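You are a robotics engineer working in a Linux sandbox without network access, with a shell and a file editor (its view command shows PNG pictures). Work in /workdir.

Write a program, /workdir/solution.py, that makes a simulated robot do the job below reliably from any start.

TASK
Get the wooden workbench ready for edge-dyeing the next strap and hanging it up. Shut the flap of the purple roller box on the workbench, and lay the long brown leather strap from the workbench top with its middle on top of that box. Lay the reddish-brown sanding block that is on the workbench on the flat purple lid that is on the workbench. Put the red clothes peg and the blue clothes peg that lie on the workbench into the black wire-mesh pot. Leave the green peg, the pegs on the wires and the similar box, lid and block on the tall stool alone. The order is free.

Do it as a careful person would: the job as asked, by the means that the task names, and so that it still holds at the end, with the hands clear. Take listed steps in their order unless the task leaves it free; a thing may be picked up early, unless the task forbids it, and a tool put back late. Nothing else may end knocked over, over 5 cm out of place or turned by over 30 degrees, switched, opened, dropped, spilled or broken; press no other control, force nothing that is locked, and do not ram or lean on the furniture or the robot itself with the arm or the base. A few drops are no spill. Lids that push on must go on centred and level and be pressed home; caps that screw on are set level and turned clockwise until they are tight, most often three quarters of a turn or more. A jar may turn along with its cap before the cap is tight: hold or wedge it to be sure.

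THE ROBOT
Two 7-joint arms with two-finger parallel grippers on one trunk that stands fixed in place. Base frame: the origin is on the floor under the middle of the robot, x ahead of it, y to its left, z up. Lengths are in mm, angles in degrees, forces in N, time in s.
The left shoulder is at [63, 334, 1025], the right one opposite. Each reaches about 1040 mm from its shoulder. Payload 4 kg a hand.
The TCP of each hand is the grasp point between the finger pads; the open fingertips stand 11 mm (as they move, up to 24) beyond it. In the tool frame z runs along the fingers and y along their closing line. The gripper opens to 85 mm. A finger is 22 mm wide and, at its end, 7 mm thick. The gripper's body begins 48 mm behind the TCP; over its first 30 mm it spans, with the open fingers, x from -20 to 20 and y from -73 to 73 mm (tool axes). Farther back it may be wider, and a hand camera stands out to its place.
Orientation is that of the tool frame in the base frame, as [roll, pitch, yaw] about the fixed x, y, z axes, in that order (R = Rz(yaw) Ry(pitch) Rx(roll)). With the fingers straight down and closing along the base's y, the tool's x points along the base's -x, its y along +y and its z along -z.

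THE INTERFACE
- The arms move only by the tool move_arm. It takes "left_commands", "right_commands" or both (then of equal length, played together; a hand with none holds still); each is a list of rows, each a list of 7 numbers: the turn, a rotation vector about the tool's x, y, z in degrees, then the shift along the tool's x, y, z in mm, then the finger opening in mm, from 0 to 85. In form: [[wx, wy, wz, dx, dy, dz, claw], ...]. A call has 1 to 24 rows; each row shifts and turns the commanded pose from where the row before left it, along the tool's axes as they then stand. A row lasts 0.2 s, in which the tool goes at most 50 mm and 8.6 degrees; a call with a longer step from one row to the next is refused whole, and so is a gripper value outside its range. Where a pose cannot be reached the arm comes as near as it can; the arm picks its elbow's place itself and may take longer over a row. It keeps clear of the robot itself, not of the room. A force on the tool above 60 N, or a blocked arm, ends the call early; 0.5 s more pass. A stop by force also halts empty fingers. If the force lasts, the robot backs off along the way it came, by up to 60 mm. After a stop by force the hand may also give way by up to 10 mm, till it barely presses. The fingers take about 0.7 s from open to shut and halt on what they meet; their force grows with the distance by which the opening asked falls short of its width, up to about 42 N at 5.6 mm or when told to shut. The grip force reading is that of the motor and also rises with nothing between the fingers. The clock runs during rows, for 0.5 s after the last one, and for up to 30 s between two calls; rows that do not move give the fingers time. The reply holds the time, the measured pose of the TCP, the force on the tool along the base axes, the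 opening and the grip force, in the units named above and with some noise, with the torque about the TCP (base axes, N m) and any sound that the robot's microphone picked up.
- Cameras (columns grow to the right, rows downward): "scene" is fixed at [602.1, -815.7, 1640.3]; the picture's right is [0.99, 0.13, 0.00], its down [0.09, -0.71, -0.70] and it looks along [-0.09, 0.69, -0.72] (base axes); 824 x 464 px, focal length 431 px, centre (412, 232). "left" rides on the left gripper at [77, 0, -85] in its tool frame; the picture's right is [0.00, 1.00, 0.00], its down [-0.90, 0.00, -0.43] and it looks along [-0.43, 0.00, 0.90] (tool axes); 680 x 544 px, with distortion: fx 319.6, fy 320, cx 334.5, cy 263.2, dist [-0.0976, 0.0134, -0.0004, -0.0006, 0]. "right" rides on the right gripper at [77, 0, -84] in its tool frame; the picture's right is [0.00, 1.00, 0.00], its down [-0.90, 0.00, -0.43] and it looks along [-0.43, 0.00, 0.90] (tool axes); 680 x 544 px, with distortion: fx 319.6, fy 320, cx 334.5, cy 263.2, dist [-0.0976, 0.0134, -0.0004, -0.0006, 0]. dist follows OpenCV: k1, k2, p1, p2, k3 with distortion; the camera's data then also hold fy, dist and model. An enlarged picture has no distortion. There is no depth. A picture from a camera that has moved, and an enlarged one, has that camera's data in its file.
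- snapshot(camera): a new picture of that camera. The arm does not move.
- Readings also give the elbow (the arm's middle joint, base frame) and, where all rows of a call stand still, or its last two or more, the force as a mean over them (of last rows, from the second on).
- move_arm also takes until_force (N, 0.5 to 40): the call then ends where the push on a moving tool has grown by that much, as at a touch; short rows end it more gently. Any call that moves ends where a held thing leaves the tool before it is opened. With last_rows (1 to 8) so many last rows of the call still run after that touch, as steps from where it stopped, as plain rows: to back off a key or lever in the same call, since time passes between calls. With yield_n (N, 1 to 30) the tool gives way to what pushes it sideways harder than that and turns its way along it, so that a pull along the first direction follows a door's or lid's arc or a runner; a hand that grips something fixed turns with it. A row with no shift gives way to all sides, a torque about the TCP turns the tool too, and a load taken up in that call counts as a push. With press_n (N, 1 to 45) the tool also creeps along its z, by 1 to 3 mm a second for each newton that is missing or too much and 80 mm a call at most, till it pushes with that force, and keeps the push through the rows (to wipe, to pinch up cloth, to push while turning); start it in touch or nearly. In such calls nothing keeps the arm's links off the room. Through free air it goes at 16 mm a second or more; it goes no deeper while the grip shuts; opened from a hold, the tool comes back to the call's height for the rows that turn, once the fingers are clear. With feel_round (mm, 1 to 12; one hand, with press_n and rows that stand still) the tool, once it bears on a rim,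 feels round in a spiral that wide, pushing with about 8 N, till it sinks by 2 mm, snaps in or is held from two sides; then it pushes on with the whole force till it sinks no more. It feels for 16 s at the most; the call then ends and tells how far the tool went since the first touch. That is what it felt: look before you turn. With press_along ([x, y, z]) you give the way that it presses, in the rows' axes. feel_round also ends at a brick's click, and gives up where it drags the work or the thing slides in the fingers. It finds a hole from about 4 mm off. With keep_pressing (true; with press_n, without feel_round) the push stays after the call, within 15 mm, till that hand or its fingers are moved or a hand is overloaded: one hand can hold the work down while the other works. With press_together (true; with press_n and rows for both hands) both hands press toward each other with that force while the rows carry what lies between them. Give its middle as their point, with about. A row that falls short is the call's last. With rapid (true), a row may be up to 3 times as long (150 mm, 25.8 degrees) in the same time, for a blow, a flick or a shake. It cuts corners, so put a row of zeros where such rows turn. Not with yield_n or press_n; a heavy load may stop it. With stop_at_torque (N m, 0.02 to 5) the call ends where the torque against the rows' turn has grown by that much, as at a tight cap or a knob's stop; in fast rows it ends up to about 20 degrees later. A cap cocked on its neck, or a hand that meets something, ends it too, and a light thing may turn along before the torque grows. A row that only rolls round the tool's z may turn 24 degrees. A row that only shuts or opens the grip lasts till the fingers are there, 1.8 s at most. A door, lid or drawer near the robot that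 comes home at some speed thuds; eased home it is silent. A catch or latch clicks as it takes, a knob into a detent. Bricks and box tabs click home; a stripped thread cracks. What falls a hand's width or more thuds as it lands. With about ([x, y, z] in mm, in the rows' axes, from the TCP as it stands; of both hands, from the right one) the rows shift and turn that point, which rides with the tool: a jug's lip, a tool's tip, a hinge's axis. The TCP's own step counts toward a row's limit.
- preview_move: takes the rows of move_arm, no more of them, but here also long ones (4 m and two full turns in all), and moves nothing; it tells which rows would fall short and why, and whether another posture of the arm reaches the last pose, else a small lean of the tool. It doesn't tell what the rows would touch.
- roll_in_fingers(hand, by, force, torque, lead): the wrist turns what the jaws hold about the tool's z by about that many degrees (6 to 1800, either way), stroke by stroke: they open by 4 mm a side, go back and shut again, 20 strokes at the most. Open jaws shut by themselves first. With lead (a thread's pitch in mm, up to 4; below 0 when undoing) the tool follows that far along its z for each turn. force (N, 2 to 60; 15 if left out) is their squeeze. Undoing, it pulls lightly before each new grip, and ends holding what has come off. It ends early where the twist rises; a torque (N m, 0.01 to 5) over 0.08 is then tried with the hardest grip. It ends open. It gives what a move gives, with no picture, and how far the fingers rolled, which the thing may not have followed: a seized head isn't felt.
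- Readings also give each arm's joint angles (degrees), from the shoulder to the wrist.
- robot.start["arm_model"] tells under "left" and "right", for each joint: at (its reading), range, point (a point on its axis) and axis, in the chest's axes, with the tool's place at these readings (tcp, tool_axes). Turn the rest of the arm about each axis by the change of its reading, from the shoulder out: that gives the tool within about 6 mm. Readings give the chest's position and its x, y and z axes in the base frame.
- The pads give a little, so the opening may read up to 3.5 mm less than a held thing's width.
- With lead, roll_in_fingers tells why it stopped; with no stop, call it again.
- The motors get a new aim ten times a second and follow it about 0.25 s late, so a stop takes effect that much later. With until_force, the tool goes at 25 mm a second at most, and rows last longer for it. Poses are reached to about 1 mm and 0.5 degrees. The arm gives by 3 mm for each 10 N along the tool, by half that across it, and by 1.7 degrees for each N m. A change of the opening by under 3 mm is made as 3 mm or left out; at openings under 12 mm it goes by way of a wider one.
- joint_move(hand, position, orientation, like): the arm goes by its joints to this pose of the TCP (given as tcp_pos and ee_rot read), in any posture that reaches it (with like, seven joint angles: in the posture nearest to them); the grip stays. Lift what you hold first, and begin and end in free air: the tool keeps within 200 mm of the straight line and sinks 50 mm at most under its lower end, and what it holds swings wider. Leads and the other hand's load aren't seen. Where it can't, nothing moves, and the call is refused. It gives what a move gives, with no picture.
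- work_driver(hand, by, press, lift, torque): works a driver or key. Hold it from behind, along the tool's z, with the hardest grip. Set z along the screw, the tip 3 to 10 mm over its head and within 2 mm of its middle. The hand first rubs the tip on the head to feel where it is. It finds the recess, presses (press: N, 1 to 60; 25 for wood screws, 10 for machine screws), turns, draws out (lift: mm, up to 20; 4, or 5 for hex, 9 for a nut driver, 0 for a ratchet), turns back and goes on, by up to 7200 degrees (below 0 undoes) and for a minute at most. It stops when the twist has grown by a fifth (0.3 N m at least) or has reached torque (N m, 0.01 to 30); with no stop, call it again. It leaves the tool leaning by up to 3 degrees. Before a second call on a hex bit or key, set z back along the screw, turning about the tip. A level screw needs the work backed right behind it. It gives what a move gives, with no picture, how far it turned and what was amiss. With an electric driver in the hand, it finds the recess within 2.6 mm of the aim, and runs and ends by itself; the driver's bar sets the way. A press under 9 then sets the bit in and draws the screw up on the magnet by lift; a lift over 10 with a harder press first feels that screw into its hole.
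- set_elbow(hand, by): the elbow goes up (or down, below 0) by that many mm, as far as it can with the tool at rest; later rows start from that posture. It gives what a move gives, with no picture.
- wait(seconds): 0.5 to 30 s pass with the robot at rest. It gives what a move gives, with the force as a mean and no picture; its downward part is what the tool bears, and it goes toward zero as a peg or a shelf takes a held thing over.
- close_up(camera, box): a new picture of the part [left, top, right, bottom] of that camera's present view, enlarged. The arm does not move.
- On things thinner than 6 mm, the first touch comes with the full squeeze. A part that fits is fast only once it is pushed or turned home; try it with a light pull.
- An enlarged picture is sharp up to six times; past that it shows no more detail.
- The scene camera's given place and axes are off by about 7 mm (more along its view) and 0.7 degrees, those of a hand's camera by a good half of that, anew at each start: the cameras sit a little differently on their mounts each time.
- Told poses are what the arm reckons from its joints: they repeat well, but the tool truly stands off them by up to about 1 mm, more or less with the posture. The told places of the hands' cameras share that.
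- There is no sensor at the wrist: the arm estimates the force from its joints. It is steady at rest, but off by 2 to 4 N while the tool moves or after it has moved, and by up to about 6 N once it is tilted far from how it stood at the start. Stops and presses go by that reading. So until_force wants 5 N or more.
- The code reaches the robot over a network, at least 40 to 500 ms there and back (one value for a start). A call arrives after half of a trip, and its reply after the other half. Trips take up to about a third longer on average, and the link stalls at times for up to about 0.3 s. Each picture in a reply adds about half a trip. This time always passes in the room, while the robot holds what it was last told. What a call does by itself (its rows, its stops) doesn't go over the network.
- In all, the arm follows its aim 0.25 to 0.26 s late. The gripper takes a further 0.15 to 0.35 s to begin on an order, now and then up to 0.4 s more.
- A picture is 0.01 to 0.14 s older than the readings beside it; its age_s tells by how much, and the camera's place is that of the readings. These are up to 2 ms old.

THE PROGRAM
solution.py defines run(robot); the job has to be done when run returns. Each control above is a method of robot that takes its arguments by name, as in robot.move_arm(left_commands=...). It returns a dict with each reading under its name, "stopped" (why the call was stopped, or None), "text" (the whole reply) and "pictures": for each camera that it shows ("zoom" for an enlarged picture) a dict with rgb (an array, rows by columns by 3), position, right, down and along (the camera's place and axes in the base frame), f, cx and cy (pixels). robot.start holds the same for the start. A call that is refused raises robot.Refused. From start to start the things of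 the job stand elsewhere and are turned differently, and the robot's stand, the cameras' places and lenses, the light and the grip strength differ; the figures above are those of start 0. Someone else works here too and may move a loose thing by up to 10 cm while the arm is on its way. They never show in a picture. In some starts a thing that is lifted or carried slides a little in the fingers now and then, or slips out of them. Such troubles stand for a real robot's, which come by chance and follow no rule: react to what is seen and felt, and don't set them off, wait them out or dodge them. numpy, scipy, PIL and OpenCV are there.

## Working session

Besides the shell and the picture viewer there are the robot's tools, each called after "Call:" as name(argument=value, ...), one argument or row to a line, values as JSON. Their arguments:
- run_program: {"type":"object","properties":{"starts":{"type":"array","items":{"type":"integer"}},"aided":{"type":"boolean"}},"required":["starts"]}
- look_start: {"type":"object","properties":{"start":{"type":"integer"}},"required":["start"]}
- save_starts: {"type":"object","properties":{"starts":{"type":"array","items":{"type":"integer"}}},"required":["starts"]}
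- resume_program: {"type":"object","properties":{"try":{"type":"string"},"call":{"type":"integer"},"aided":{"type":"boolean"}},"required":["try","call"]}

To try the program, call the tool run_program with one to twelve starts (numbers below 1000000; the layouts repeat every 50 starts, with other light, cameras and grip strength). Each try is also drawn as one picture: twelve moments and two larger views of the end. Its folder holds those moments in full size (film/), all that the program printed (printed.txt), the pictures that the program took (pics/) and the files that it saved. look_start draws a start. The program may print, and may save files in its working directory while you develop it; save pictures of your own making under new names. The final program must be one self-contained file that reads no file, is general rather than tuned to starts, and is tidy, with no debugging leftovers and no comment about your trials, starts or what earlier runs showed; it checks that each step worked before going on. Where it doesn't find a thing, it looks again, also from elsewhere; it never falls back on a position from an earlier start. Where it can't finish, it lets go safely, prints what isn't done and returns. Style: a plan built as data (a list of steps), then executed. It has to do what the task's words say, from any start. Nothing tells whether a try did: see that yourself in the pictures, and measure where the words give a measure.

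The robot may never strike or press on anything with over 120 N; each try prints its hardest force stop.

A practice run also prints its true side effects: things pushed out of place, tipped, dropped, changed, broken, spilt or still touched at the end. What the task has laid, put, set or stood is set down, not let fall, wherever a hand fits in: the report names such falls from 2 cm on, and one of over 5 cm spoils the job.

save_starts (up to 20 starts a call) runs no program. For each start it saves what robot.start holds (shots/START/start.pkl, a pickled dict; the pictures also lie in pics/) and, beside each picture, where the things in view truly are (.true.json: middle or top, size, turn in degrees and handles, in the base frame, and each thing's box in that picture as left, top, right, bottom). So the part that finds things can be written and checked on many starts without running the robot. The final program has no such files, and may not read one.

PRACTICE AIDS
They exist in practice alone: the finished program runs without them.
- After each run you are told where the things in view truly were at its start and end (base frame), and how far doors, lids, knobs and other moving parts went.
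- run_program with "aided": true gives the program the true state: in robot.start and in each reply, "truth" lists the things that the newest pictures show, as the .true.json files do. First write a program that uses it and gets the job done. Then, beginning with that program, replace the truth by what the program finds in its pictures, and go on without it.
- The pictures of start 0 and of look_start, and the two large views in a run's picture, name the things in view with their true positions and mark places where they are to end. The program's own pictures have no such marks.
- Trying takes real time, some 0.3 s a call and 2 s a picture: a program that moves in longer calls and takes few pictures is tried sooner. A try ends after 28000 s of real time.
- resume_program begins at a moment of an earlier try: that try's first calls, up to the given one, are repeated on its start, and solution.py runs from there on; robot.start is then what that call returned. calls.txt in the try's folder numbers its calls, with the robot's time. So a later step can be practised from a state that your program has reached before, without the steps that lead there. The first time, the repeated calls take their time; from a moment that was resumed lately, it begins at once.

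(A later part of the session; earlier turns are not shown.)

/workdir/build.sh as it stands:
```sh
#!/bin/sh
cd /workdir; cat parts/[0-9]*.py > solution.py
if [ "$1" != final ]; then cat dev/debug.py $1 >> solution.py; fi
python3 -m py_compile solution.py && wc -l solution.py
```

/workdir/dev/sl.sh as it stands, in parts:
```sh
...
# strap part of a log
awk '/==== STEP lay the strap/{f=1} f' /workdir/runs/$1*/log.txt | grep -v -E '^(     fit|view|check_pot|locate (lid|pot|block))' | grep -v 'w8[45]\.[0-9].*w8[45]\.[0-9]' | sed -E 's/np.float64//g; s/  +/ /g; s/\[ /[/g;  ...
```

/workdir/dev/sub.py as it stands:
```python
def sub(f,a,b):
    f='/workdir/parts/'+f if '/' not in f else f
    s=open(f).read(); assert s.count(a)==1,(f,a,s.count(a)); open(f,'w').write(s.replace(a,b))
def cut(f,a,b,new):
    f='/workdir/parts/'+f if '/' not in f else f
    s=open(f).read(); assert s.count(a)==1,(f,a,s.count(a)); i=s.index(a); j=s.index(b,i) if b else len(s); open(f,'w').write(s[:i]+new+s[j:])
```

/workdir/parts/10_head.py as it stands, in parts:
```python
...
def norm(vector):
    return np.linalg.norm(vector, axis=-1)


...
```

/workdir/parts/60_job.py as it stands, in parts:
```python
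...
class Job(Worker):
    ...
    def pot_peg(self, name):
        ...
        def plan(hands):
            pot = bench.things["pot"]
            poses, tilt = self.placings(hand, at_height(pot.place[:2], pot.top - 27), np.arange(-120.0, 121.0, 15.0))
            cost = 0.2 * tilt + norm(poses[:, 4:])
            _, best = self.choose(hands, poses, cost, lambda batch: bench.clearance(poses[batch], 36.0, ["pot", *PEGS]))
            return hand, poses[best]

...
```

Call:
run_program(
  starts=[0,1,3,4,6,7,8,10,11,14,15,16],
  aided=true,
)

```text
start 0: the program ran to its end; ended at 339 s after 164 calls; force stops 0; side effects: none; picture: runs/018_start0/film.png
truly, at the start (base frame, mm): sanding block middle [716.0, 500.0, 808.0], turned 73.0 degrees; roller box lid middle [682.0, 200.0, 810.0], turned -177.0 degrees; clothes peg middle [690.0, -179.0, 806.0], turned -44.0 degrees; pen pot middle [643.0, -476.0, 849.0], turned 48.0 degrees; clothes peg middle [690.0, -299.0, 806.0], turned -45.0 degrees; roller box flap middle [604.0, -126.0, 858.0], turned to 115.0 degrees (shut 0.0, open 115.0); 19 mm leather strap middle [786.0, 85.0, 801.0], its own corners [[770.0, -71.0, 801.0], [804.0, -355.0, 801.0], [804.0, 525.0, 801.0], [785.0, 525.0, 801.0]], 100% lying open; roller box middle [589.0, -63.0, 816.0], turned 110.0 degrees; dye roller middle [580.0, -42.0, 821.0], turned to -0.0 degrees (shut 0.0, open 360.0)
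truly, at the end (base frame, mm): sanding block middle [683.0, 200.0, 828.0], turned 3.0 degrees; roller box lid middle [682.0, 200.0, 810.0], turned -177.0 degrees; clothes peg middle [632.0, -477.0, 824.0], turned 12.0 degrees; pen pot middle [643.0, -474.0, 849.0], turned 49.0 degrees; clothes peg middle [645.0, -473.0, 810.0], turned 36.0 degrees; roller box flap middle [590.0, -88.0, 831.0], turned to -0.0 degrees (shut 0.0, open 115.0); 19 mm leather strap middle [600.0, -52.0, 816.0], its own corners [[562.0, -194.0, 806.0], [553.0, -479.0, 801.0], [677.0, 363.0, 801.0], [658.0, 365.0, 801.0]], 100% lying open; roller box middle [589.0, -63.0, 816.0], turned 110.0 degrees; peg jaw middle [633.0, -480.0, 829.0], turned to -0.0 degrees (shut 0.0, open 27.0); peg jaw middle [651.0, -473.0, 810.0], turned to -0.0 degrees (shut 0.0, open 27.0)
truly, parts that move: roller box flap turns from 0 (shut) to 115 (open) degrees: 115 at the start, -0 to 115 on the way, -0 at the end; dye roller turns from 0 (shut) to 360 (open) degrees: -0 at the start, -3.7 to -0 on the way, -3.7 at the end; peg jaw turns from 0 (shut) to 27 (open) degrees: -0 at the start, -0 to -0 on the way, -0 at the end; peg jaw turns from 0 (shut) to 27 (open) degrees: -0 at the start, -0 to -0 on the way, -0 at the end; desk fan vanes turns from 0 (shut) to 180 (open) degrees: 0 at the start, 0 to 0 on the way, 0 at the end; peg jaw turns from 0 (shut) to 27 (open) degrees: -0 at the start, -0 to -0 on the way, -0 at the end; buckle prong turns from 0 (shut) to 170 (open) degrees: -0 at the start, -0 to -0 on the way, -0 at the end; peg jaw turns from 0 (shut) to 27 (open) degrees: -0 at the start, -0 to -0 on the way, -0 at the end
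all steps are done

start 1: the program ran to its end; ended at 364 s after 175 calls; force stops 0; side effects: none; picture: runs/018_start1/film.png
truly, at the start (base frame, mm): sanding block middle [701.0, 382.0, 808.0], turned 146.0 degrees; roller box lid middle [575.0, 215.0, 810.0], turned -55.0 degrees; clothes peg middle [740.0, -179.0, 806.0], turned -44.0 degrees; pen pot middle [607.0, -77.0, 849.0], turned 165.0 degrees; clothes peg middle [740.0, -299.0, 806.0], turned -44.0 degrees; roller box flap middle [723.0, 52.0, 858.0], turned to 115.0 degrees (shut 0.0, open 115.0); 19 mm leather strap middle [836.0, 85.0, 801.0], its own corners [[820.0, -71.0, 801.0], [854.0, -355.0, 801.0], [854.0, 525.0, 801.0], [835.0, 525.0, 801.0]], 100% lying open; roller box middle [660.0, 66.0, 816.0], turned 174.0 degrees; dye roller middle [637.0, 67.0, 821.0], turned to -0.0 degrees (shut 0.0, open 360.0); peg jaw middle [745.0, -180.0, 806.0], turned to -0.0 degrees (shut 0.0, open 27.0); peg jaw middle [745.0, -300.0, 806.0], turned to -0.0 degrees (shut 0.0, open 27.0)
truly, at the end (base frame, mm): sanding block middle [575.0, 212.0, 828.0], turned 124.0 degrees; roller box lid middle [575.0, 215.0, 810.0], turned -55.0 degrees; clothes peg middle [603.0, -80.0, 823.0], turned 1.0 degrees; pen pot middle [607.0, -77.0, 849.0], turned 165.0 degrees; clothes peg middle [605.0, -77.0, 810.0], turned 14.0 degrees; roller box flap middle [684.0, 55.0, 831.0], turned to -0.0 degrees (shut 0.0, open 115.0); 19 mm leather strap middle [678.0, 68.0, 808.0], its own corners [[665.0, -81.0, 802.0], [689.0, -366.0, 801.0], [688.0, 503.0, 801.0], [669.0, 502.0, 801.0]], 100% lying open; roller box middle [661.0, 65.0, 816.0], turned 174.0 degrees
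truly, parts that move: roller box flap turns from 0 (shut) to 115 (open) degrees: 115 at the start, -0 to 115 on the way, -0 at the end; dye roller turns from 0 (shut) to 360 (open) degrees: -0 at the start, -0 to 0.9 on the way, 0.9 at the end; peg jaw turns from 0 (shut) to 27 (open) degrees: -0 at the start, -0 to -0 on the way, -0 at the end; peg jaw turns from 0 (shut) to 27 (open) degrees: -0 at the start, -0 to -0 on the way, -0 at the end; peg jaw turns from 0 (shut) to 27 (open) degrees: -0 at the start, -0 to -0 on the way, -0 at the end; buckle prong turns from 0 (shut) to 170 (open) degrees: -0 at the start, -0 to -0 on the way, -0 at the end; buckle prong turns from 0 (shut) to 170 (open) degrees: -0 at the start, -0 to -0 on the way, -0 at the end; desk fan speed dial turns from 0 (shut) to 120 (open) degrees: 0 at the start, 0 to 0 on the way, 0 at the end
all steps are done

start 3: the program ran to its end; ended at 296 s after 165 calls; force stops 0; side effects: none; picture: runs/018_start3/film.png
truly, at the start (base frame, mm): sanding block middle [525.0, 492.0, 808.0], turned -54.0 degrees; roller box lid middle [543.0, 324.0, 810.0], turned -11.0 degrees; clothes peg middle [690.0, -129.0, 806.0], turned -44.0 degrees; pen pot middle [513.0, -308.0, 849.0], turned 51.0 degrees; clothes peg middle [690.0, -249.0, 806.0], turned -44.0 degrees; roller box flap middle [551.0, 82.0, 858.0], turned to 115.0 degrees (shut 0.0, open 115.0); 19 mm leather strap middle [786.0, 135.0, 801.0], its own corners [[770.0, -21.0, 801.0], [804.0, -305.0, 801.0], [804.0, 575.0, 801.0], [785.0, 575.0, 801.0]], 100% lying open; roller box middle [555.0, 17.0, 816.0], turned -79.0 degrees; dye roller middle [560.0, -5.0, 821.0], turned to -0.0 degrees (shut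 0.0, open 360.0)
truly, at the end (base frame, mm): sanding block middle [543.0, 326.0, 828.0], turned -9.0 degrees; roller box lid middle [543.0, 324.0, 810.0], turned -11.0 degrees; clothes peg middle [513.0, -312.0, 823.0], turned -108.0 degrees; pen pot middle [513.0, -308.0, 849.0], turned 51.0 degrees; clothes peg middle [511.0, -308.0, 810.0], turned -111.0 degrees; roller box flap middle [558.0, 42.0, 831.0], turned to -0.0 degrees (shut 0.0, open 115.0); 19 mm leather strap middle [564.0, 18.0, 815.0], its own corners [[564.0, -130.0, 802.0], [626.0, -409.0, 801.0], [540.0, 439.0, 801.0], [521.0, 437.0, 801.0]], 100% lying open; roller box middle [555.0, 17.0, 816.0], turned -79.0 degrees; peg jaw middle [518.0, -314.0, 823.0], turned to -0.0 degrees (shut 0.0, open 27.0); peg jaw middle [517.0, -310.0, 810.0], turned to -0.0 degrees (shut 0.0, open 27.0)
truly, parts that move: roller box flap turns from 0 (shut) to 115 (open) degrees: 115 at the start, -0 to 115 on the way, -0 at the end; dye roller turns from 0 (shut) to 360 (open) degrees: -0 at the start, -0.6 to 4.9 on the way, 4.9 at the end; peg jaw turns from 0 (shut) to 27 (open) degrees: -0 at the start, -0 to -0 on the way, -0 at the end; peg jaw turns from 0 (shut) to 27 (open) degrees: -0 at the start, -0 to -0 on the way, -0 at the end; buckle prong turns from 0 (shut) to 170 (open) degrees: -0 at the start, -0 to -0 on the way, -0 at the end; peg jaw turns from 0 (shut) to 27 (open) degrees: -0 at the start, -0 to -0 on the way, -0 at the end; desk fan speed dial turns from 0 (shut) to 120 (open) degrees: 0 at the start, 0 to 0 on the way, 0 at the end; peg jaw turns from 0 (shut) to 27 (open) degrees: -0 at the start, -0 to -0 on the way, -0 at the end
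all steps are done

start 4: the program ran to its end; ended at 353 s after 177 calls; force stops 0; side effects: none; picture: runs/018_start4/film.png
truly, at the start (base frame, mm): sanding block middle [741.0, 260.0, 808.0], turned 121.0 degrees; roller box lid middle [587.0, 262.0, 810.0], turned 76.0 degrees; clothes peg middle [740.0, -179.0, 806.0], turned -44.0 degrees; pen pot middle [572.0, -463.0, 849.0], turned 44.0 degrees; clothes peg middle [740.0, -299.0, 806.0], turned -43.0 degrees; roller box flap middle [724.0, 40.0, 858.0], turned to 115.0 degrees (shut 0.0, open 115.0); 19 mm leather strap middle [836.0, 85.0, 801.0], its own corners [[820.0, -71.0, 801.0], [854.0, -355.0, 801.0], [854.0, 525.0, 801.0], [835.0, 525.0, 801.0]], 100% lying open; roller box middle [661.0, 26.0, 816.0], turned -161.0 degrees; dye roller middle [640.0, 18.0, 821.0], turned to -0.0 degrees (shut 0.0, open 360.0)
truly, at the end (base frame, mm): sanding block middle [586.0, 261.0, 828.0], turned 76.0 degrees; roller box lid middle [587.0, 262.0, 810.0], turned 76.0 degrees; clothes peg middle [580.0, -463.0, 821.0], turned -170.0 degrees; pen pot middle [572.0, -463.0, 849.0], turned 44.0 degrees; clothes peg middle [567.0, -463.0, 810.0], turned -169.0 degrees; roller box flap middle [687.0, 27.0, 831.0], turned to -0.0 degrees (shut 0.0, open 115.0); 19 mm leather strap middle [675.0, 27.0, 808.0], its own corners [[654.0, -122.0, 802.0], [667.0, -407.0, 801.0], [708.0, 461.0, 801.0], [689.0, 461.0, 801.0]], 100% lying open; roller box middle [661.0, 26.0, 816.0], turned -161.0 degrees; peg jaw middle [583.0, -464.0, 817.0], turned to -0.0 degrees (shut 0.0, open 27.0); peg jaw middle [573.0, -464.0, 810.0], turned to -0.0 degrees (shut 0.0, open 27.0)
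truly, parts that move: roller box flap turns from 0 (shut) to 115 (open) degrees: 115 at the start, -0 to 115 on the way, -0 at the end; dye roller turns from 0 (shut) to 360 (open) degrees: -0 at the start, -0 to 0.1 on the way, 0.1 at the end; peg jaw turns from 0 (shut) to 27 (open) degrees: -0 at the start, -0 to -0 on the way, -0 at the end; peg jaw turns from 0 (shut) to 27 (open) degrees: -0 at the start, -0 to -0 on the way, -0 at the end; desk fan vanes turns from 0 (shut) to 180 (open) degrees: 0 at the start, 0 to 0 on the way, 0 at the end; peg jaw turns from 0 (shut) to 27 (open) degrees: -0 at the start, -0 to -0 on the way, -0 at the end; buckle prong turns from 0 (shut) to 170 (open) degrees: -0 at the start, -0 to -0 on the way, -0 at the end; peg jaw turns from 0 (shut) to 27 (open) degrees: -0 at the start, -0 to -0 on the way, -0 at the end
all steps are done

start 6: the program ran to its end; ended at 304 s after 168 calls; force stops 0; side effects: none; picture: runs/018_start6/film.png
truly, at the start (base frame, mm): sanding block middle [740.0, 405.0, 808.0], turned 59.0 degrees; roller box lid middle [725.0, 148.0, 810.0], turned -165.0 degrees; clothes peg middle [740.0, -229.0, 806.0], turned -43.0 degrees; pen pot middle [588.0, -495.0, 849.0], turned -110.0 degrees; clothes peg middle [740.0, -349.0, 806.0], turned -45.0 degrees; roller box flap middle [613.0, 63.0, 858.0], turned to 115.0 degrees (shut 0.0, open 115.0); 19 mm leather strap middle [836.0, 35.0, 801.0], its own corners [[820.0, -121.0, 801.0], [854.0, -405.0, 801.0], [854.0, 475.0, 801.0], [835.0, 475.0, 801.0]], 100% lying open; roller box middle [570.0, 14.0, 816.0], turned -125.0 degrees
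truly, at the end (base frame, mm): sanding block middle [729.0, 145.0, 828.0], turned 17.0 degrees; roller box lid middle [725.0, 148.0, 810.0], turned -165.0 degrees; clothes peg middle [587.0, -498.0, 823.0], turned 24.0 degrees; pen pot middle [588.0, -495.0, 849.0], turned -110.0 degrees; clothes peg middle [588.0, -495.0, 810.0], turned 40.0 degrees; roller box flap middle [590.0, 29.0, 831.0], turned to -0.0 degrees (shut 0.0, open 115.0); 19 mm leather strap middle [583.0, 34.0, 810.0], its own corners [[571.0, -116.0, 810.0], [593.0, -400.0, 801.0], [590.0, 469.0, 801.0], [571.0, 468.0, 801.0]], 100% lying open; roller box middle [570.0, 14.0, 816.0], turned -125.0 degrees; peg jaw middle [592.0, -499.0, 823.0], turned to -0.0 degrees (shut 0.0, open 27.0); peg jaw middle [593.0, -496.0, 810.0], turned to -0.0 degrees (shut 0.0, open 27.0)
truly, parts that move: roller box flap turns from 0 (shut) to 115 (open) degrees: 115 at the start, -0 to 115 on the way, -0 at the end; dye roller turns from 0 (shut) to 360 (open) degrees: -0 at the start, -4.3 to 1.4 on the way, -4.3 at the end; peg jaw turns from 0 (shut) to 27 (open) degrees: -0 at the start, -0 to -0 on the way, -0 at the end; peg jaw turns from 0 (shut) to 27 (open) degrees: -0 at the start, -0 to -0 on the way, -0 at the end; desk fan vanes turns from 0 (shut) to 180 (open) degrees: 0 at the start, 0 to 0 on the way, 0 at the end; peg jaw turns from 0 (shut) to 27 (open) degrees: -0 at the start, -0 to -0 on the way, -0 at the end; buckle prong turns from 0 (shut) to 170 (open) degrees: -0 at the start, -0 to -0 on the way, -0 at the end; buckle prong turns from 0 (shut) to 170 (open) degrees: -0 at the start, -0 to -0 on the way, -0 at the end
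all steps are done

start 7: the program ran to its end; ended at 306 s after 164 calls; force stops 0; side effects: none; picture: runs/018_start7/film.png
truly, at the start (base frame, mm): sanding block middle [636.0, 267.0, 808.0], turned 5.0 degrees; roller box lid middle [750.0, 165.0, 810.0], turned -8.0 degrees; clothes peg middle [740.0, -229.0, 806.0], turned -43.0 degrees; pen pot middle [657.0, -506.0, 849.0], turned -139.0 degrees; clothes peg middle [740.0, -349.0, 806.0], turned -45.0 degrees; roller box flap middle [602.0, 76.0, 858.0], turned to 115.0 degrees (shut 0.0, open 115.0); 19 mm leather strap middle [836.0, 35.0, 801.0], its own corners [[820.0, -121.0, 801.0], [854.0, -405.0, 801.0], [854.0, 475.0, 801.0], [835.0, 475.0, 801.0]], 100% lying open; roller box middle [595.0, 12.0, 816.0], turned -90.0 degrees; dye roller middle [596.0, -11.0, 821.0], turned to -0.0 degrees (shut 0.0, open 360.0); peg jaw middle [745.0, -230.0, 806.0], turned to -0.0 degrees (shut 0.0, open 27.0)
truly, at the end (base frame, mm): sanding block middle [759.0, 165.0, 828.0], turned -7.0 degrees; roller box lid middle [750.0, 165.0, 810.0], turned -8.0 degrees; clothes peg middle [660.0, -508.0, 823.0], turned 179.0 degrees; pen pot middle [657.0, -506.0, 849.0], turned -139.0 degrees; clothes peg middle [656.0, -504.0, 810.0], turned 152.0 degrees; roller box flap middle [602.0, 36.0, 831.0], turned to -0.0 degrees (shut 0.0, open 115.0); 19 mm leather strap middle [603.0, 21.0, 809.0], its own corners [[587.0, -129.0, 803.0], [621.0, -413.0, 801.0], [621.0, 456.0, 802.0], [602.0, 456.0, 802.0]], 100% lying open; roller box middle [595.0, 12.0, 816.0], turned -90.0 degrees; peg jaw middle [666.0, -509.0, 823.0], turned to -0.0 degrees (shut 0.0, open 27.0); peg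 jaw middle [662.0, -505.0, 810.0], turned to -0.0 degrees (shut 0.0, open 27.0)
truly, parts that move: roller box flap turns from 0 (shut) to 115 (open) degrees: 115 at the start, -0 to 115 on the way, -0 at the end; dye roller turns from 0 (shut) to 360 (open) degrees: -0 at the start, -10.7 to 3.4 on the way, -10.7 at the end; peg jaw turns from 0 (shut) to 27 (open) degrees: -0 at the start, -0 to -0 on the way, -0 at the end; peg jaw turns from 0 (shut) to 27 (open) degrees: -0 at the start, -0 to -0 on the way, -0 at the end; peg jaw turns from 0 (shut) to 27 (open) degrees: -0 at the start, -0 to -0 on the way, -0 at the end; buckle prong turns from 0 (shut) to 170 (open) degrees: -0 at the start, -0 to -0 on the way, -0 at the end; peg jaw turns from 0 (shut) to 27 (open) degrees: -0 at the start, -0 to -0 on the way, -0 at the end; peg jaw turns from 0 (shut) to 27 (open) degrees: -0 at the start, -0 to -0 on the way, -0 at the end
all steps are done

start 8: the program ran to its end; ended at 314 s after 169 calls; force stops 0; side effects: none; picture: runs/018_start8/film.png
truly, at the start (base frame, mm): sanding block middle [755.0, 532.0, 808.0], turned -176.0 degrees; roller box lid middle [618.0, 294.0, 810.0], turned -79.0 degrees; clothes peg middle [790.0, -179.0, 806.0], turned -44.0 degrees; pen pot middle [714.0, -34.0, 849.0], turned -98.0 degrees; clothes peg middle [790.0, -299.0, 806.0], turned -44.0 degrees; roller box flap middle [824.0, 204.0, 858.0], turned to 115.0 degrees (shut 0.0, open 115.0); 19 mm leather strap middle [886.0, 85.0, 801.0], its own corners [[870.0, -71.0, 801.0], [904.0, -355.0, 801.0], [904.0, 525.0, 801.0], [885.0, 525.0, 801.0]], 100% lying open; roller box middle [807.0, 141.0, 816.0], turned -99.0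 degrees
truly, at the end (base frame, mm): sanding block middle [616.0, 298.0, 828.0], turned 101.0 degrees; roller box lid middle [618.0, 294.0, 810.0], turned -79.0 degrees; clothes peg middle [721.0, -35.0, 818.0], turned 178.0 degrees; pen pot middle [713.0, -34.0, 849.0], turned -98.0 degrees; clothes peg middle [705.0, -36.0, 810.0], turned 173.0 degrees; roller box flap middle [819.0, 163.0, 831.0], turned to -0.0 degrees (shut 0.0, open 115.0); 19 mm leather strap middle [820.0, 143.0, 809.0], its own corners [[808.0, -7.0, 802.0], [839.0, -291.0, 802.0], [827.0, 578.0, 801.0], [808.0, 577.0, 801.0]], 100% lying open; roller box middle [808.0, 140.0, 816.0], turned -99.0 degrees
truly, parts that move: roller box flap turns from 0 (shut) to 115 (open) degrees: 115 at the start, -0 to 115 on the way, -0 at the end; dye roller turns from 0 (shut) to 360 (open) degrees: -0 at the start, -0.2 to 6.1 on the way, 6.1 at the end; peg jaw turns from 0 (shut) to 27 (open) degrees: -0 at the start, -0 to -0 on the way, -0 at the end; peg jaw turns from 0 (shut) to 27 (open) degrees: -0 at the start, -0 to -0 on the way, -0 at the end; peg jaw turns from 0 (shut) to 27 (open) degrees: -0 at the start, -0 to -0 on the way, -0 at the end; desk fan vanes turns from 0 (shut) to 180 (open) degrees: 0 at the start, 0 to 0 on the way, 0 at the end; peg jaw turns from 0 (shut) to 27 (open) degrees: -0 at the start, -0 to -0 on the way, -0 at the end; peg jaw turns from 0 (shut) to 27 (open) degrees: -0 at the start, -0 to -0 on the way, -0 at the end
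all steps are done

start 10: the program ran to its end; ended at 300 s after 166 calls; force stops 0; side effects: none; picture: runs/018_start10/film.png
truly, at the start (base frame, mm): sanding block middle [558.0, 523.0, 808.0], turned 163.0 degrees; roller box lid middle [535.0, 150.0, 810.0], turned -39.0 degrees; clothes peg middle [690.0, -129.0, 806.0], turned -44.0 degrees; pen pot middle [536.0, -246.0, 849.0], turned -75.0 degrees; clothes peg middle [690.0, -249.0, 806.0], turned -44.0 degrees; roller box flap middle [734.0, -35.0, 858.0], turned to 115.0 degrees (shut 0.0, open 115.0); 19 mm leather strap middle [786.0, 135.0, 801.0], its own corners [[770.0, -21.0, 801.0], [804.0, -305.0, 801.0], [804.0, 575.0, 801.0], [785.0, 575.0, 801.0]], 100% lying open; roller box middle [670.0, -22.0, 816.0], turned 175.0 degrees
truly, at the end (base frame, mm): sanding block middle [535.0, 149.0, 828.0], turned 140.0 degrees; roller box lid middle [535.0, 150.0, 810.0], turned -39.0 degrees; clothes peg middle [538.0, -247.0, 823.0], turned -166.0 degrees; pen pot middle [536.0, -246.0, 849.0], turned -75.0 degrees; clothes peg middle [534.0, -245.0, 810.0], turned 177.0 degrees; roller box flap middle [695.0, -31.0, 831.0], turned to -0.0 degrees (shut 0.0, open 115.0); 19 mm leather strap middle [685.0, -9.0, 808.0], its own corners [[669.0, -159.0, 802.0], [703.0, -443.0, 802.0], [702.0, 424.0, 801.0], [683.0, 424.0, 801.0]], 100% lying open; roller box middle [672.0, -21.0, 816.0], turned 175.0 degrees; peg jaw middle [543.0, -248.0, 823.0], turned to -0.0 degrees (shut 0.0, open 27.0); peg jaw middle [540.0, -246.0, 810.0], turned to -0.0 degrees (shut 0.0, open 27.0)
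truly, parts that move: roller box flap turns from 0 (shut) to 115 (open) degrees: 115 at the start, -0 to 115 on the way, -0 at the end; peg jaw turns from 0 (shut) to 27 (open) degrees: -0 at the start, -0 to -0 on the way, -0 at the end; peg jaw turns from 0 (shut) to 27 (open) degrees: -0 at the start, -0 to -0 on the way, -0 at the end; dye roller turns from 0 (shut) to 360 (open) degrees: -0 at the start, -0 to 1.2 on the way, 1.2 at the end; desk fan vanes turns from 0 (shut) to 180 (open) degrees: 0 at the start, 0 to 0 on the way, 0 at the end; buckle prong turns from 0 (shut) to 170 (open) degrees: -0 at the start, -0 to -0 on the way, -0 at the end; peg jaw turns from 0 (shut) to 27 (open) degrees: -0 at the start, -0 to -0 on the way, -0 at the end; desk fan speed dial turns from 0 (shut) to 120 (open) degrees: 0 at the start, 0 to 0 on the way, 0 at the end
all steps are done

start 11: the program ran to its end; ended at 346 s after 166 calls; force stops 0; side effects: none; picture: runs/018_start11/film.png
truly, at the start (base frame, mm): sanding block middle [712.0, 177.0, 808.0], turned 172.0 degrees; roller box lid middle [797.0, 66.0, 810.0], turned -4.0 degrees; clothes peg middle [790.0, -229.0, 806.0], turned -43.0 degrees; pen pot middle [703.0, -458.0, 849.0], turned 108.0 degrees; clothes peg middle [790.0, -349.0, 806.0], turned -45.0 degrees; roller box flap middle [643.0, -60.0, 858.0], turned to 115.0 degrees (shut 0.0, open 115.0); 19 mm leather strap middle [886.0, 35.0, 801.0], its own corners [[870.0, -121.0, 801.0], [904.0, -405.0, 801.0], [904.0, 475.0, 801.0], [885.0, 475.0, 801.0]], 100% lying open; roller box middle [702.0, -87.0, 816.0], turned -18.0 degrees; 19 mm dyed strap middle [467.0, 970.0, 933.0], its own corners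 [[460.0, 964.0, 541.0], [475.0, 976.0, 541.0], [476.0, 969.0, 1326.0], [457.0, 969.0, 1326.0]], 2% lying open; 21 mm dyed strap middle [577.0, 970.0, 882.0], its own corners [[566.0, 972.0, 438.0], [587.0, 972.0, 438.0], [587.0, 969.0, 1326.0], [566.0, 969.0, 1326.0]], 4% lying open
truly, at the end (base frame, mm): sanding block middle [793.0, 62.0, 828.0], turned 177.0 degrees; roller box lid middle [798.0, 66.0, 810.0], turned -3.0 degrees; clothes peg middle [693.0, -461.0, 821.0], turned 39.0 degrees; pen pot middle [703.0, -457.0, 849.0], turned 108.0 degrees; clothes peg middle [705.0, -455.0, 810.0], turned -6.0 degrees; roller box flap middle [683.0, -72.0, 831.0], turned to -0.0 degrees (shut 0.0, open 115.0); 19 mm leather strap middle [720.0, -104.0, 809.0], its own corners [[740.0, -253.0, 801.0], [836.0, -522.0, 801.0], [635.0, 323.0, 801.0], [616.0, 318.0, 801.0]], 100% lying open; roller box middle [703.0, -86.0, 816.0], turned -18.0 degrees; peg jaw middle [698.0, -463.0, 822.0], turned to -0.0 degrees (shut 0.0, open 27.0); peg jaw middle [711.0, -454.0, 810.0], turned to -0.0 degrees (shut 0.0, open 27.0)
truly, parts that move: roller box flap turns from 0 (shut) to 115 (open) degrees: 115 at the start, -0 to 115 on the way, -0 at the end; peg jaw turns from 0 (shut) to 27 (open) degrees: -0 at the start, -0 to -0 on the way, -0 at the end; peg jaw turns from 0 (shut) to 27 (open) degrees: -0 at the start, -0 to -0 on the way, -0 at the end; dye roller turns from 0 (shut) to 360 (open) degrees: -0 at the start, -6.3 to 0.2 on the way, -6.3 at the end; peg jaw turns from 0 (shut) to 27 (open) degrees: -0 at the start, -0 to -0 on the way, -0 at the end; peg jaw turns from 0 (shut) to 27 (open) degrees: -0 at the start, -0 to -0 on the way, -0 at the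 end; peg jaw turns from 0 (shut) to 27 (open) degrees: -0 at the start, -0 to -0 on the way, -0 at the end; peg jaw turns from 0 (shut) to 27 (open) degrees: -0 at the start, -0 to -0 on the way, -0 at the end
all steps are done

start 14: the program ran to its end; ended at 326 s after 165 calls; force stops 0; side effects: none; picture: runs/018_start14/film.png
truly, at the start (base frame, mm): sanding block middle [799.0, 509.0, 808.0], turned -147.0 degrees; roller box lid middle [773.0, 154.0, 810.0], turned 13.0 degrees; clothes peg middle [790.0, -179.0, 806.0], turned -44.0 degrees; pen pot middle [706.0, -434.0, 849.0], turned -90.0 degrees; clothes peg middle [790.0, -299.0, 806.0], turned -45.0 degrees; roller box flap middle [597.0, -60.0, 858.0], turned to 115.0 degrees (shut 0.0, open 115.0); 19 mm leather strap middle [886.0, 85.0, 801.0], its own corners [[870.0, -71.0, 801.0], [904.0, -355.0, 801.0], [904.0, 525.0, 801.0], [885.0, 525.0, 801.0]], 100% lying open; roller box middle [637.0, -111.0, 816.0], turned -45.0 degrees; dye roller middle [654.0, -127.0, 821.0], turned to -0.0 degrees (shut 0.0, open 360.0)
truly, at the end (base frame, mm): sanding block middle [766.0, 154.0, 828.0], turned -169.0 degrees; roller box lid middle [773.0, 154.0, 810.0], turned 13.0 degrees; clothes peg middle [720.0, -446.0, 830.0], turned -37.0 degrees; pen pot middle [706.0, -434.0, 849.0], turned -90.0 degrees; clothes peg middle [702.0, -435.0, 810.0], turned 142.0 degrees; roller box flap middle [625.0, -89.0, 831.0], turned to -0.0 degrees (shut 0.0, open 115.0); 19 mm leather strap middle [637.0, -103.0, 809.0], its own corners [[609.0, -252.0, 803.0], [643.0, -536.0, 801.0], [690.0, 328.0, 801.0], [671.0, 329.0, 801.0]], 100% lying open; roller box middle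 [637.0, -111.0, 816.0], turned -45.0 degrees; peg jaw middle [708.0, -436.0, 810.0], turned to -0.0 degrees (shut 0.0, open 27.0)
truly, parts that move: roller box flap turns from 0 (shut) to 115 (open) degrees: 115 at the start, -0 to 115 on the way, -0 at the end; dye roller turns from 0 (shut) to 360 (open) degrees: -0 at the start, -16.7 to -0 on the way, -16.7 at the end; peg jaw turns from 0 (shut) to 27 (open) degrees: -0 at the start, -0 to -0 on the way, -0 at the end; peg jaw turns from 0 (shut) to 27 (open) degrees: -0 at the start, -0 to -0 on the way, -0 at the end; peg jaw turns from 0 (shut) to 27 (open) degrees: -0 at the start, -0 to -0 on the way, -0 at the end; peg jaw turns from 0 (shut) to 27 (open) degrees: -0 at the start, -0 to -0 on the way, -0 at the end; peg jaw turns from 0 (shut) to 27 (open) degrees: -0 at the start, -0 to -0 on the way, -0 at the end; peg jaw turns from 0 (shut) to 27 (open) degrees: -0 at the start, -0 to -0 on the way, -0 at the end
all steps are done

start 15: the program ran to its end; ended at 372 s after 166 calls; force stops 0; side effects: none; picture: runs/018_start15/film.png
truly, at the start (base frame, mm): sanding block middle [647.0, 497.0, 808.0], turned -96.0 degrees; roller box lid middle [786.0, 332.0, 810.0], turned -70.0 degrees; clothes peg middle [790.0, -179.0, 806.0], turned -44.0 degrees; pen pot middle [809.0, -57.0, 849.0], turned -107.0 degrees; clothes peg middle [790.0, -299.0, 806.0], turned -45.0 degrees; roller box flap middle [663.0, 94.0, 858.0], turned to 115.0 degrees (shut 0.0, open 115.0); 19 mm leather strap middle [886.0, 85.0, 801.0], its own corners [[870.0, -71.0, 801.0], [904.0, -355.0, 801.0], [904.0, 525.0, 801.0], [885.0, 525.0, 801.0]], 100% lying open; roller box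 middle [642.0, 33.0, 816.0], turned -102.0 degrees; dye roller middle [638.0, 10.0, 821.0], turned to -0.0 degrees (shut 0.0, open 360.0)
truly, at the end (base frame, mm): sanding block middle [794.0, 330.0, 828.0], turned -65.0 degrees; roller box lid middle [786.0, 332.0, 810.0], turned -70.0 degrees; clothes peg middle [810.0, -63.0, 825.0], turned -170.0 degrees; pen pot middle [797.0, -65.0, 849.0], turned -111.0 degrees; clothes peg middle [800.0, -64.0, 810.0], turned 175.0 degrees; roller box flap middle [654.0, 55.0, 831.0], turned to -0.0 degrees (shut 0.0, open 115.0); 19 mm leather strap middle [654.0, 37.0, 809.0], its own corners [[639.0, -113.0, 803.0], [667.0, -397.0, 802.0], [670.0, 472.0, 801.0], [651.0, 471.0, 801.0]], 100% lying open; roller box middle [642.0, 33.0, 816.0], turned -102.0 degrees
truly, parts that move: roller box flap turns from 0 (shut) to 115 (open) degrees: 115 at the start, -0 to 115 on the way, -0 at the end; dye roller turns from 0 (shut) to 360 (open) degrees: -0 at the start, -0.3 to 6 on the way, 6 at the end; peg jaw turns from 0 (shut) to 27 (open) degrees: -0 at the start, -0 to -0 on the way, -0 at the end; peg jaw turns from 0 (shut) to 27 (open) degrees: -0 at the start, -0 to -0 on the way, -0 at the end; peg jaw turns from 0 (shut) to 27 (open) degrees: -0 at the start, -0 to -0 on the way, -0 at the end; peg jaw turns from 0 (shut) to 27 (open) degrees: -0 at the start, -0 to -0 on the way, -0 at the end; peg jaw turns from 0 (shut) to 27 (open) degrees: -0 at the start, -0 to -0 on the way, -0 at the end; peg jaw turns from 0 (shut) to 27 (open) degrees: -0 at the start, -0 to -0 on the way, -0 at the end
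all steps are done

start 16: the program ran to its end; ended at 336 s after 171 calls; force stops 0; side effects: none; picture: runs/018_start16/film.png
truly, at the start (base frame, mm): sanding block middle [530.0, 459.0, 808.0], turned 144.0 degrees; roller box lid middle [651.0, 231.0, 810.0], turned -147.0 degrees; clothes peg middle [690.0, -129.0, 806.0], turned -44.0 degrees; pen pot middle [650.0, -402.0, 849.0], turned 100.0 degrees; clothes peg middle [690.0, -249.0, 806.0], turned -45.0 degrees; roller box flap middle [694.0, 54.0, 858.0], turned to 115.0 degrees (shut 0.0, open 115.0); 19 mm leather strap middle [786.0, 135.0, 801.0], its own corners [[770.0, -21.0, 801.0], [804.0, -305.0, 801.0], [804.0, 575.0, 801.0], [785.0, 575.0, 801.0]], 100% lying open; roller box middle [631.0, 39.0, 816.0], turned -160.0 degrees; dye roller middle [610.0, 30.0, 821.0], turned to -0.0 degrees (shut 0.0, open 360.0)
truly, at the end (base frame, mm): sanding block middle [650.0, 233.0, 828.0], turned -148.0 degrees; roller box lid middle [651.0, 231.0, 810.0], turned -147.0 degrees; clothes peg middle [647.0, -407.0, 823.0], turned -14.0 degrees; pen pot middle [650.0, -402.0, 849.0], turned 100.0 degrees; clothes peg middle [648.0, -403.0, 810.0], turned -10.0 degrees; roller box flap middle [656.0, 40.0, 831.0], turned to -0.0 degrees (shut 0.0, open 115.0); 19 mm leather strap middle [650.0, 39.0, 815.0], its own corners [[601.0, -103.0, 802.0], [553.0, -385.0, 802.0], [761.0, 457.0, 802.0], [742.0, 460.0, 802.0]], 100% lying open; roller box middle [631.0, 39.0, 816.0], turned -160.0 degrees; peg jaw middle [653.0, -408.0, 823.0], turned to -0.0 degrees (shut 0.0, open 27.0); peg jaw middle [653.0, -404.0, 810.0], turned to -0.0 degrees (shut 0.0, open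 27.0)
truly, parts that move: roller box flap turns from 0 (shut) to 115 (open) degrees: 115 at the start, -0 to 115 on the way, -0 at the end; dye roller turns from 0 (shut) to 360 (open) degrees: -0 at the start, -0 to -0 on the way, 0 at the end; peg jaw turns from 0 (shut) to 27 (open) degrees: -0 at the start, -0 to -0 on the way, -0 at the end; peg jaw turns from 0 (shut) to 27 (open) degrees: -0 at the start, -0 to -0 on the way, -0 at the end; desk fan vanes turns from 0 (shut) to 180 (open) degrees: 0 at the start, 0 to 0 on the way, 0 at the end; peg jaw turns from 0 (shut) to 27 (open) degrees: -0 at the start, -0 to -0 on the way, -0 at the end; buckle prong turns from 0 (shut) to 170 (open) degrees: -0 at the start, -0 to -0 on the way, -0 at the end; peg jaw turns from 0 (shut) to 27 (open) degrees: -0 at the start, -0 to -0 on the way, -0 at the end
all steps are done
```

```bash
cd /workdir && grep -n -E "^view|STEP|PRINT" runs/018_start15/log.txt | sed -E "s/^([0-9]+:view [0-9]+ [a-z]+).*\('pen pot', (\[[^]]*\]), ([-0-9.]*)\).*/\1 \2 \3/" | cut -c1-70 | awk '{k=$4$5$6; if(k!=p || /STEP|PRINT/) print; p=k}' | grep -v "\[('"
```

```text
4:view 0 left [809, -57, 849] -107.0
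51:==== STEP shut the flap of the roller box
55:view 14 left [809, -57, 849] -107.0
73:==== STEP put the red peg into the pot
77:view 17 right [809, -57, 849] -107.0
110:view 22 right [804, -60, 849] -110.0
113:==== STEP put the blue peg into the pot
116:view 23 right [804, -60, 849] -110.0
140:view 27 right [802, -62, 849] -108.0
147:view 28 right [797, -65, 849] -111.0
151:==== STEP lay the sanding block on the lid
157:view 29 left [797, -65, 849] -111.0
190:==== STEP lay the strap across the roller box
193:view 34 left [797, -65, 849] -111.0
268:PRINT all steps are done
```

```bash
cd /workdir && for r in runs/018_*; do echo $r $(grep -E "^pull_taut" $r/log.txt | tr '\n' ' ') $(grep -E "^plan_lane" $r/log.txt | tail -1 | sed -E 's/np.float64//g; s/.*place=array\(([^)]*)\).*offsets=(.*)/\1 \2/' | tr -d "'(){}" ) ; done
```

```text
runs/018_start0 pull_taut -12.6 pull_taut -13.3 [604.3, -56.4, -9. ] left: 380.0, right: -380.0, heights=left: 830.8102076821172, right: 815.8102076821172
runs/018_start1 pull_taut -12.4 pull_taut -12.9 [681.8, 67.3, 0. ] left: 380.0, right: -380.0, heights=left: 815.8084110686798, right: 815.8084110686798
runs/018_start10 pull_taut 3.9 pull_taut 3.4 [690.9, -16.4, 0. ] left: 380.0, right: -380.0, heights=left: 815.5524482970391, right: 815.5524482970391
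runs/018_start11 pull_taut -5.9 pull_taut -6.8 [720.9, -85.6, 13.5] left: 380.0, right: -380.0, heights=left: 816.2083669449639, right: 846.2083669449639
runs/018_start14 pull_taut 5.2 pull_taut 4.3 [ 648.5, -108.8, -3. ] left: 380.0, right: -380.0, heights=left: 816.1721122549664, right: 816.1721122549664
runs/018_start15 pull_taut 3.0 pull_taut 1.3 [659. , 41.8, 0. ] left: 380.0, right: -380.0, heights=left: 816.4200011125024, right: 816.4200011125024
runs/018_start16 pull_taut -11.4 pull_taut -13.7 [650.6, 35.8, -13.5] left: 380.0, right: -380.0, heights=left: 816.1662216867176, right: 816.1662216867176
runs/018_start3 pull_taut -14.0 pull_taut -15.9 [570.7, 22.1, 6. ] left: 380.0, right: -380.0, heights=left: 846.6104643646963, right: 831.6104643646963
runs/018_start4 pull_taut -11.8 pull_taut -13.0 [681.1, 23.5, -3. ] left: 380.0, right: -380.0, heights=left: 816.116058660717, right: 816.116058660717
runs/018_start6 pull_taut 2.4 pull_taut 0.6 [584.7, 19. , 0. ] left: 380.0, right: -380.0, heights=left: 815.6180941855331, right: 815.6180941855331
runs/018_start7 pull_taut -13.2 pull_taut -14.5 [609.8, 11.7, 0. ] left: 380.0, right: -380.0, heights=left: 816.1680158014467, right: 816.1680158014467
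runs/018_start8 pull_taut -12.5 pull_taut -13.6 [821.6, 145.3, 0. ] left: 380.0, right: -380.0, heights=left: 816.1739827324011, right: 816.1739827324011
```

```bash
cd /workdir && sed -n '92,150p' runs/018_start15/log.txt | sed -E 's/ l \[.*\] r \[/ r [/; s/^(view [0-9]+ [a-z]+).*/\1/; s/q\[[^]]*\]//g; s/  +/ /g' | cut -c1-170
```

```text
 fit red 13.0 [ 791. -302. 288.] -> [ 792.4 -304.8 287.5] q0.63
 fit grey 98.0 [818.5 -52.5 0. ] -> [808. -63. 0.] q0.68
locate pot [808. -63. 0.] floor 800 q0.68
choose right [807.3 -63. 872.4 -90. -3. 15. ] cost 18.4 clear [78.3]
 t154.3 r [807.7 -63.3 911. -90.1 -3.6 16.3] w26.4 F[ 0.3 -0.7 1.6] 
view 20 right
 fit red 13.0 [ 792.4 -304.8 287.5] -> [ 792.5 -305.3 287.5] q0.37
 fit grey 98.0 [808. -63. 0.] -> [809. -61. 0.] q0.52
choose right [808.2 -60.7 872.4 -75. -3. 15. ] cost 18.4 clear [82.7]
 t156.5 r [808.4 -60.9 907.4 -75.1 -3.1 16.5] w26.4 F[ 0.6 -0.7 1.6] 
 t159.5 r [808.1 -60.5 878. -75.2 -2.9 15.3] w26.4 F[-0.2 -1.4 2.5] stopped in row 9 (right hand): the force on the tool changed by as muc 
view 21 right
 fit red 13.0 [ 792.5 -305.3 287.5] -> [ 791.8 -302.9 287. ] q0.24
 fit grey 98.0 [807. -59.5 0. ] -> [811.5 -59.5 0. ] q0.45
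is_in_pot True
 t162.1 r [808.3 -60.4 877.9 -75.2 -2.9 15.4] w35.2 F[-0.2 -1.2 1.7] 
 t163.7 r [808.5 -61.3 940.1 -75.1 -3.1 18. ] w35.2 F[-0.9 -1.2 1.3] 
 t167.3 r [789. -61.2 958.7 0.3 17.1 0.8] w35.2 F[ 0.4 -1.4 1. ] 
view 22 right
 fit grey 98.0 [809. -61. 0.] -> [808. -60.5 0. ] q0.77
check_pot red peg True
==== STEP put the blue peg into the pot
choose right [ 792.9 -182.5 802.6 -70.5 0. 6. ] cost 7.2 clear [23.1]
 t171.2 r [ 793.7 -183. 942.6 -70.6 0.7 10.7] w46.1 F[-0.9 0.1 1.5] 
view 23 right
 fit blue 13.0 [ 791.9 -179.7 289.5] -> [ 791.5 -185.3 289.5] q0.80
choose right [ 792.5 -188.1 802.6 -70.5 0. 6. ] cost 7.2 clear [28.5]
 t177.2 r [ 792.9 -188.7 838.3 -70.4 -0. 5.8] w46.1 F[ 0.4 -0.7 1.7] 
view 24 right
 fit blue 13.0 [ 791.5 -185.3 289.5] -> [ 791.9 -183.5 289.5] q0.88
choose right [ 792.9 -186.4 802.6 -70.5 0. 6. ] cost 7.2 clear [26.7]
 t179.7 r [ 793.1 -186.8 821.4 -70.4 -0. 5.7] w46.1 F[0.1 0. 0.9] 
 t181.7 r [ 792.8 -187. 801.3 -70.4 -0. 5.7] w46.1 F[ 1. -0.2 0.9] 
 t183.8 r [ 793.5 -187. 802.2 -70.4 -0. 5.8] w26.9 F[ 0.9 -0.2 1.1] 
 t186.0 r [ 793.1 -186.2 939.3 -70.4 0.7 10. ] w26.9 F[ 1. -0.1 0.5] 
choose right [808.3 -63.6 873.3 -75. -3. 15. ] cost 18.4 clear [84.]
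 t188.0 r [808.8 -63. 941.6 -74.7 -3.1 17.8] w26.4 F[0.3 0. 1.2] 
view 25 right
 fit blue 13.0 [ 791.9 -183.5 289.5] -> [ 791.8 -178.9 289. ] q0.79
 fit grey 98.0 [808. -60.5 0. ] -> [804.5 -65.5 0. ] q0.65
choose right [804.5 -73.1 873.1 -75. 0. 15. ] cost 18.0 clear [84.]
 t191.2 r [805.2 -72.6 912.8 -74.7 -0.1 15.6] w26.4 F[0.5 0.1 1.3] 
view 26 right
 fit blue 13.0 [ 791.8 -178.9 289. ] -> [ 791.7 -180. 289. ] q0.77
 fit grey 98.0 [804.5 -65.5 0. ] -> [805. -64.5 0. ] q0.59
choose right [805.2 -71. 873.3 -75. 0. 15. ] cost 18.0 clear [83.8]
 t193.2 r [805.5 -70.6 908. -74.7 -0.1 15.5] w26.4 F[ 0.4 -1.2 1.4] 
 t195.9 r [805.4 -70.9 872.3 -74.7 0.2 15. ] w26.4 F[1.2 0. 2.6] 
view 27 right
 fit blue 13.0 [ 791.7 -180. 289. ] -> [ 791.7 -176.9 289.5] q0.53
 fit grey 98.0 [804. -62.1 0. ] -> [800. -62.6 0. ] q0.48
is_in_pot True
 t198.5 r [805.4 -71.1 872.5 -74.8 0.2 15. ] w35.2 F[ 1.1 -0.5 2.9] 
 t200.3 r [805.6 -70.6 939.5 -74.7 0.1 17.2] w35.5 F[ 0.7 -0.2 0.9] 
 t203.6 r [785.3 -64.6 956.5 0.1 16. 0.4] w35.5 F[ 1. -1. -0.1] 
view 28 right
 fit grey 98.0 [805. -64.5 0. ] -> [801.5 -65.5 0. ] q0.83
check_pot blue peg True
check_pot red peg True
```

```bash
cd /workdir && python3 - <<'E'
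exec(open('/workdir/dev/sub.py').read())
sub('60_job.py','''            cost = 0.2 * tilt + norm(poses[:, 4:])
''','''            cost = 0.2 * tilt + abs(poses[:, 4]) + 2 * abs(poses[:, 5])
''')
E
./build.sh
```

```text
1556 solution.py
```

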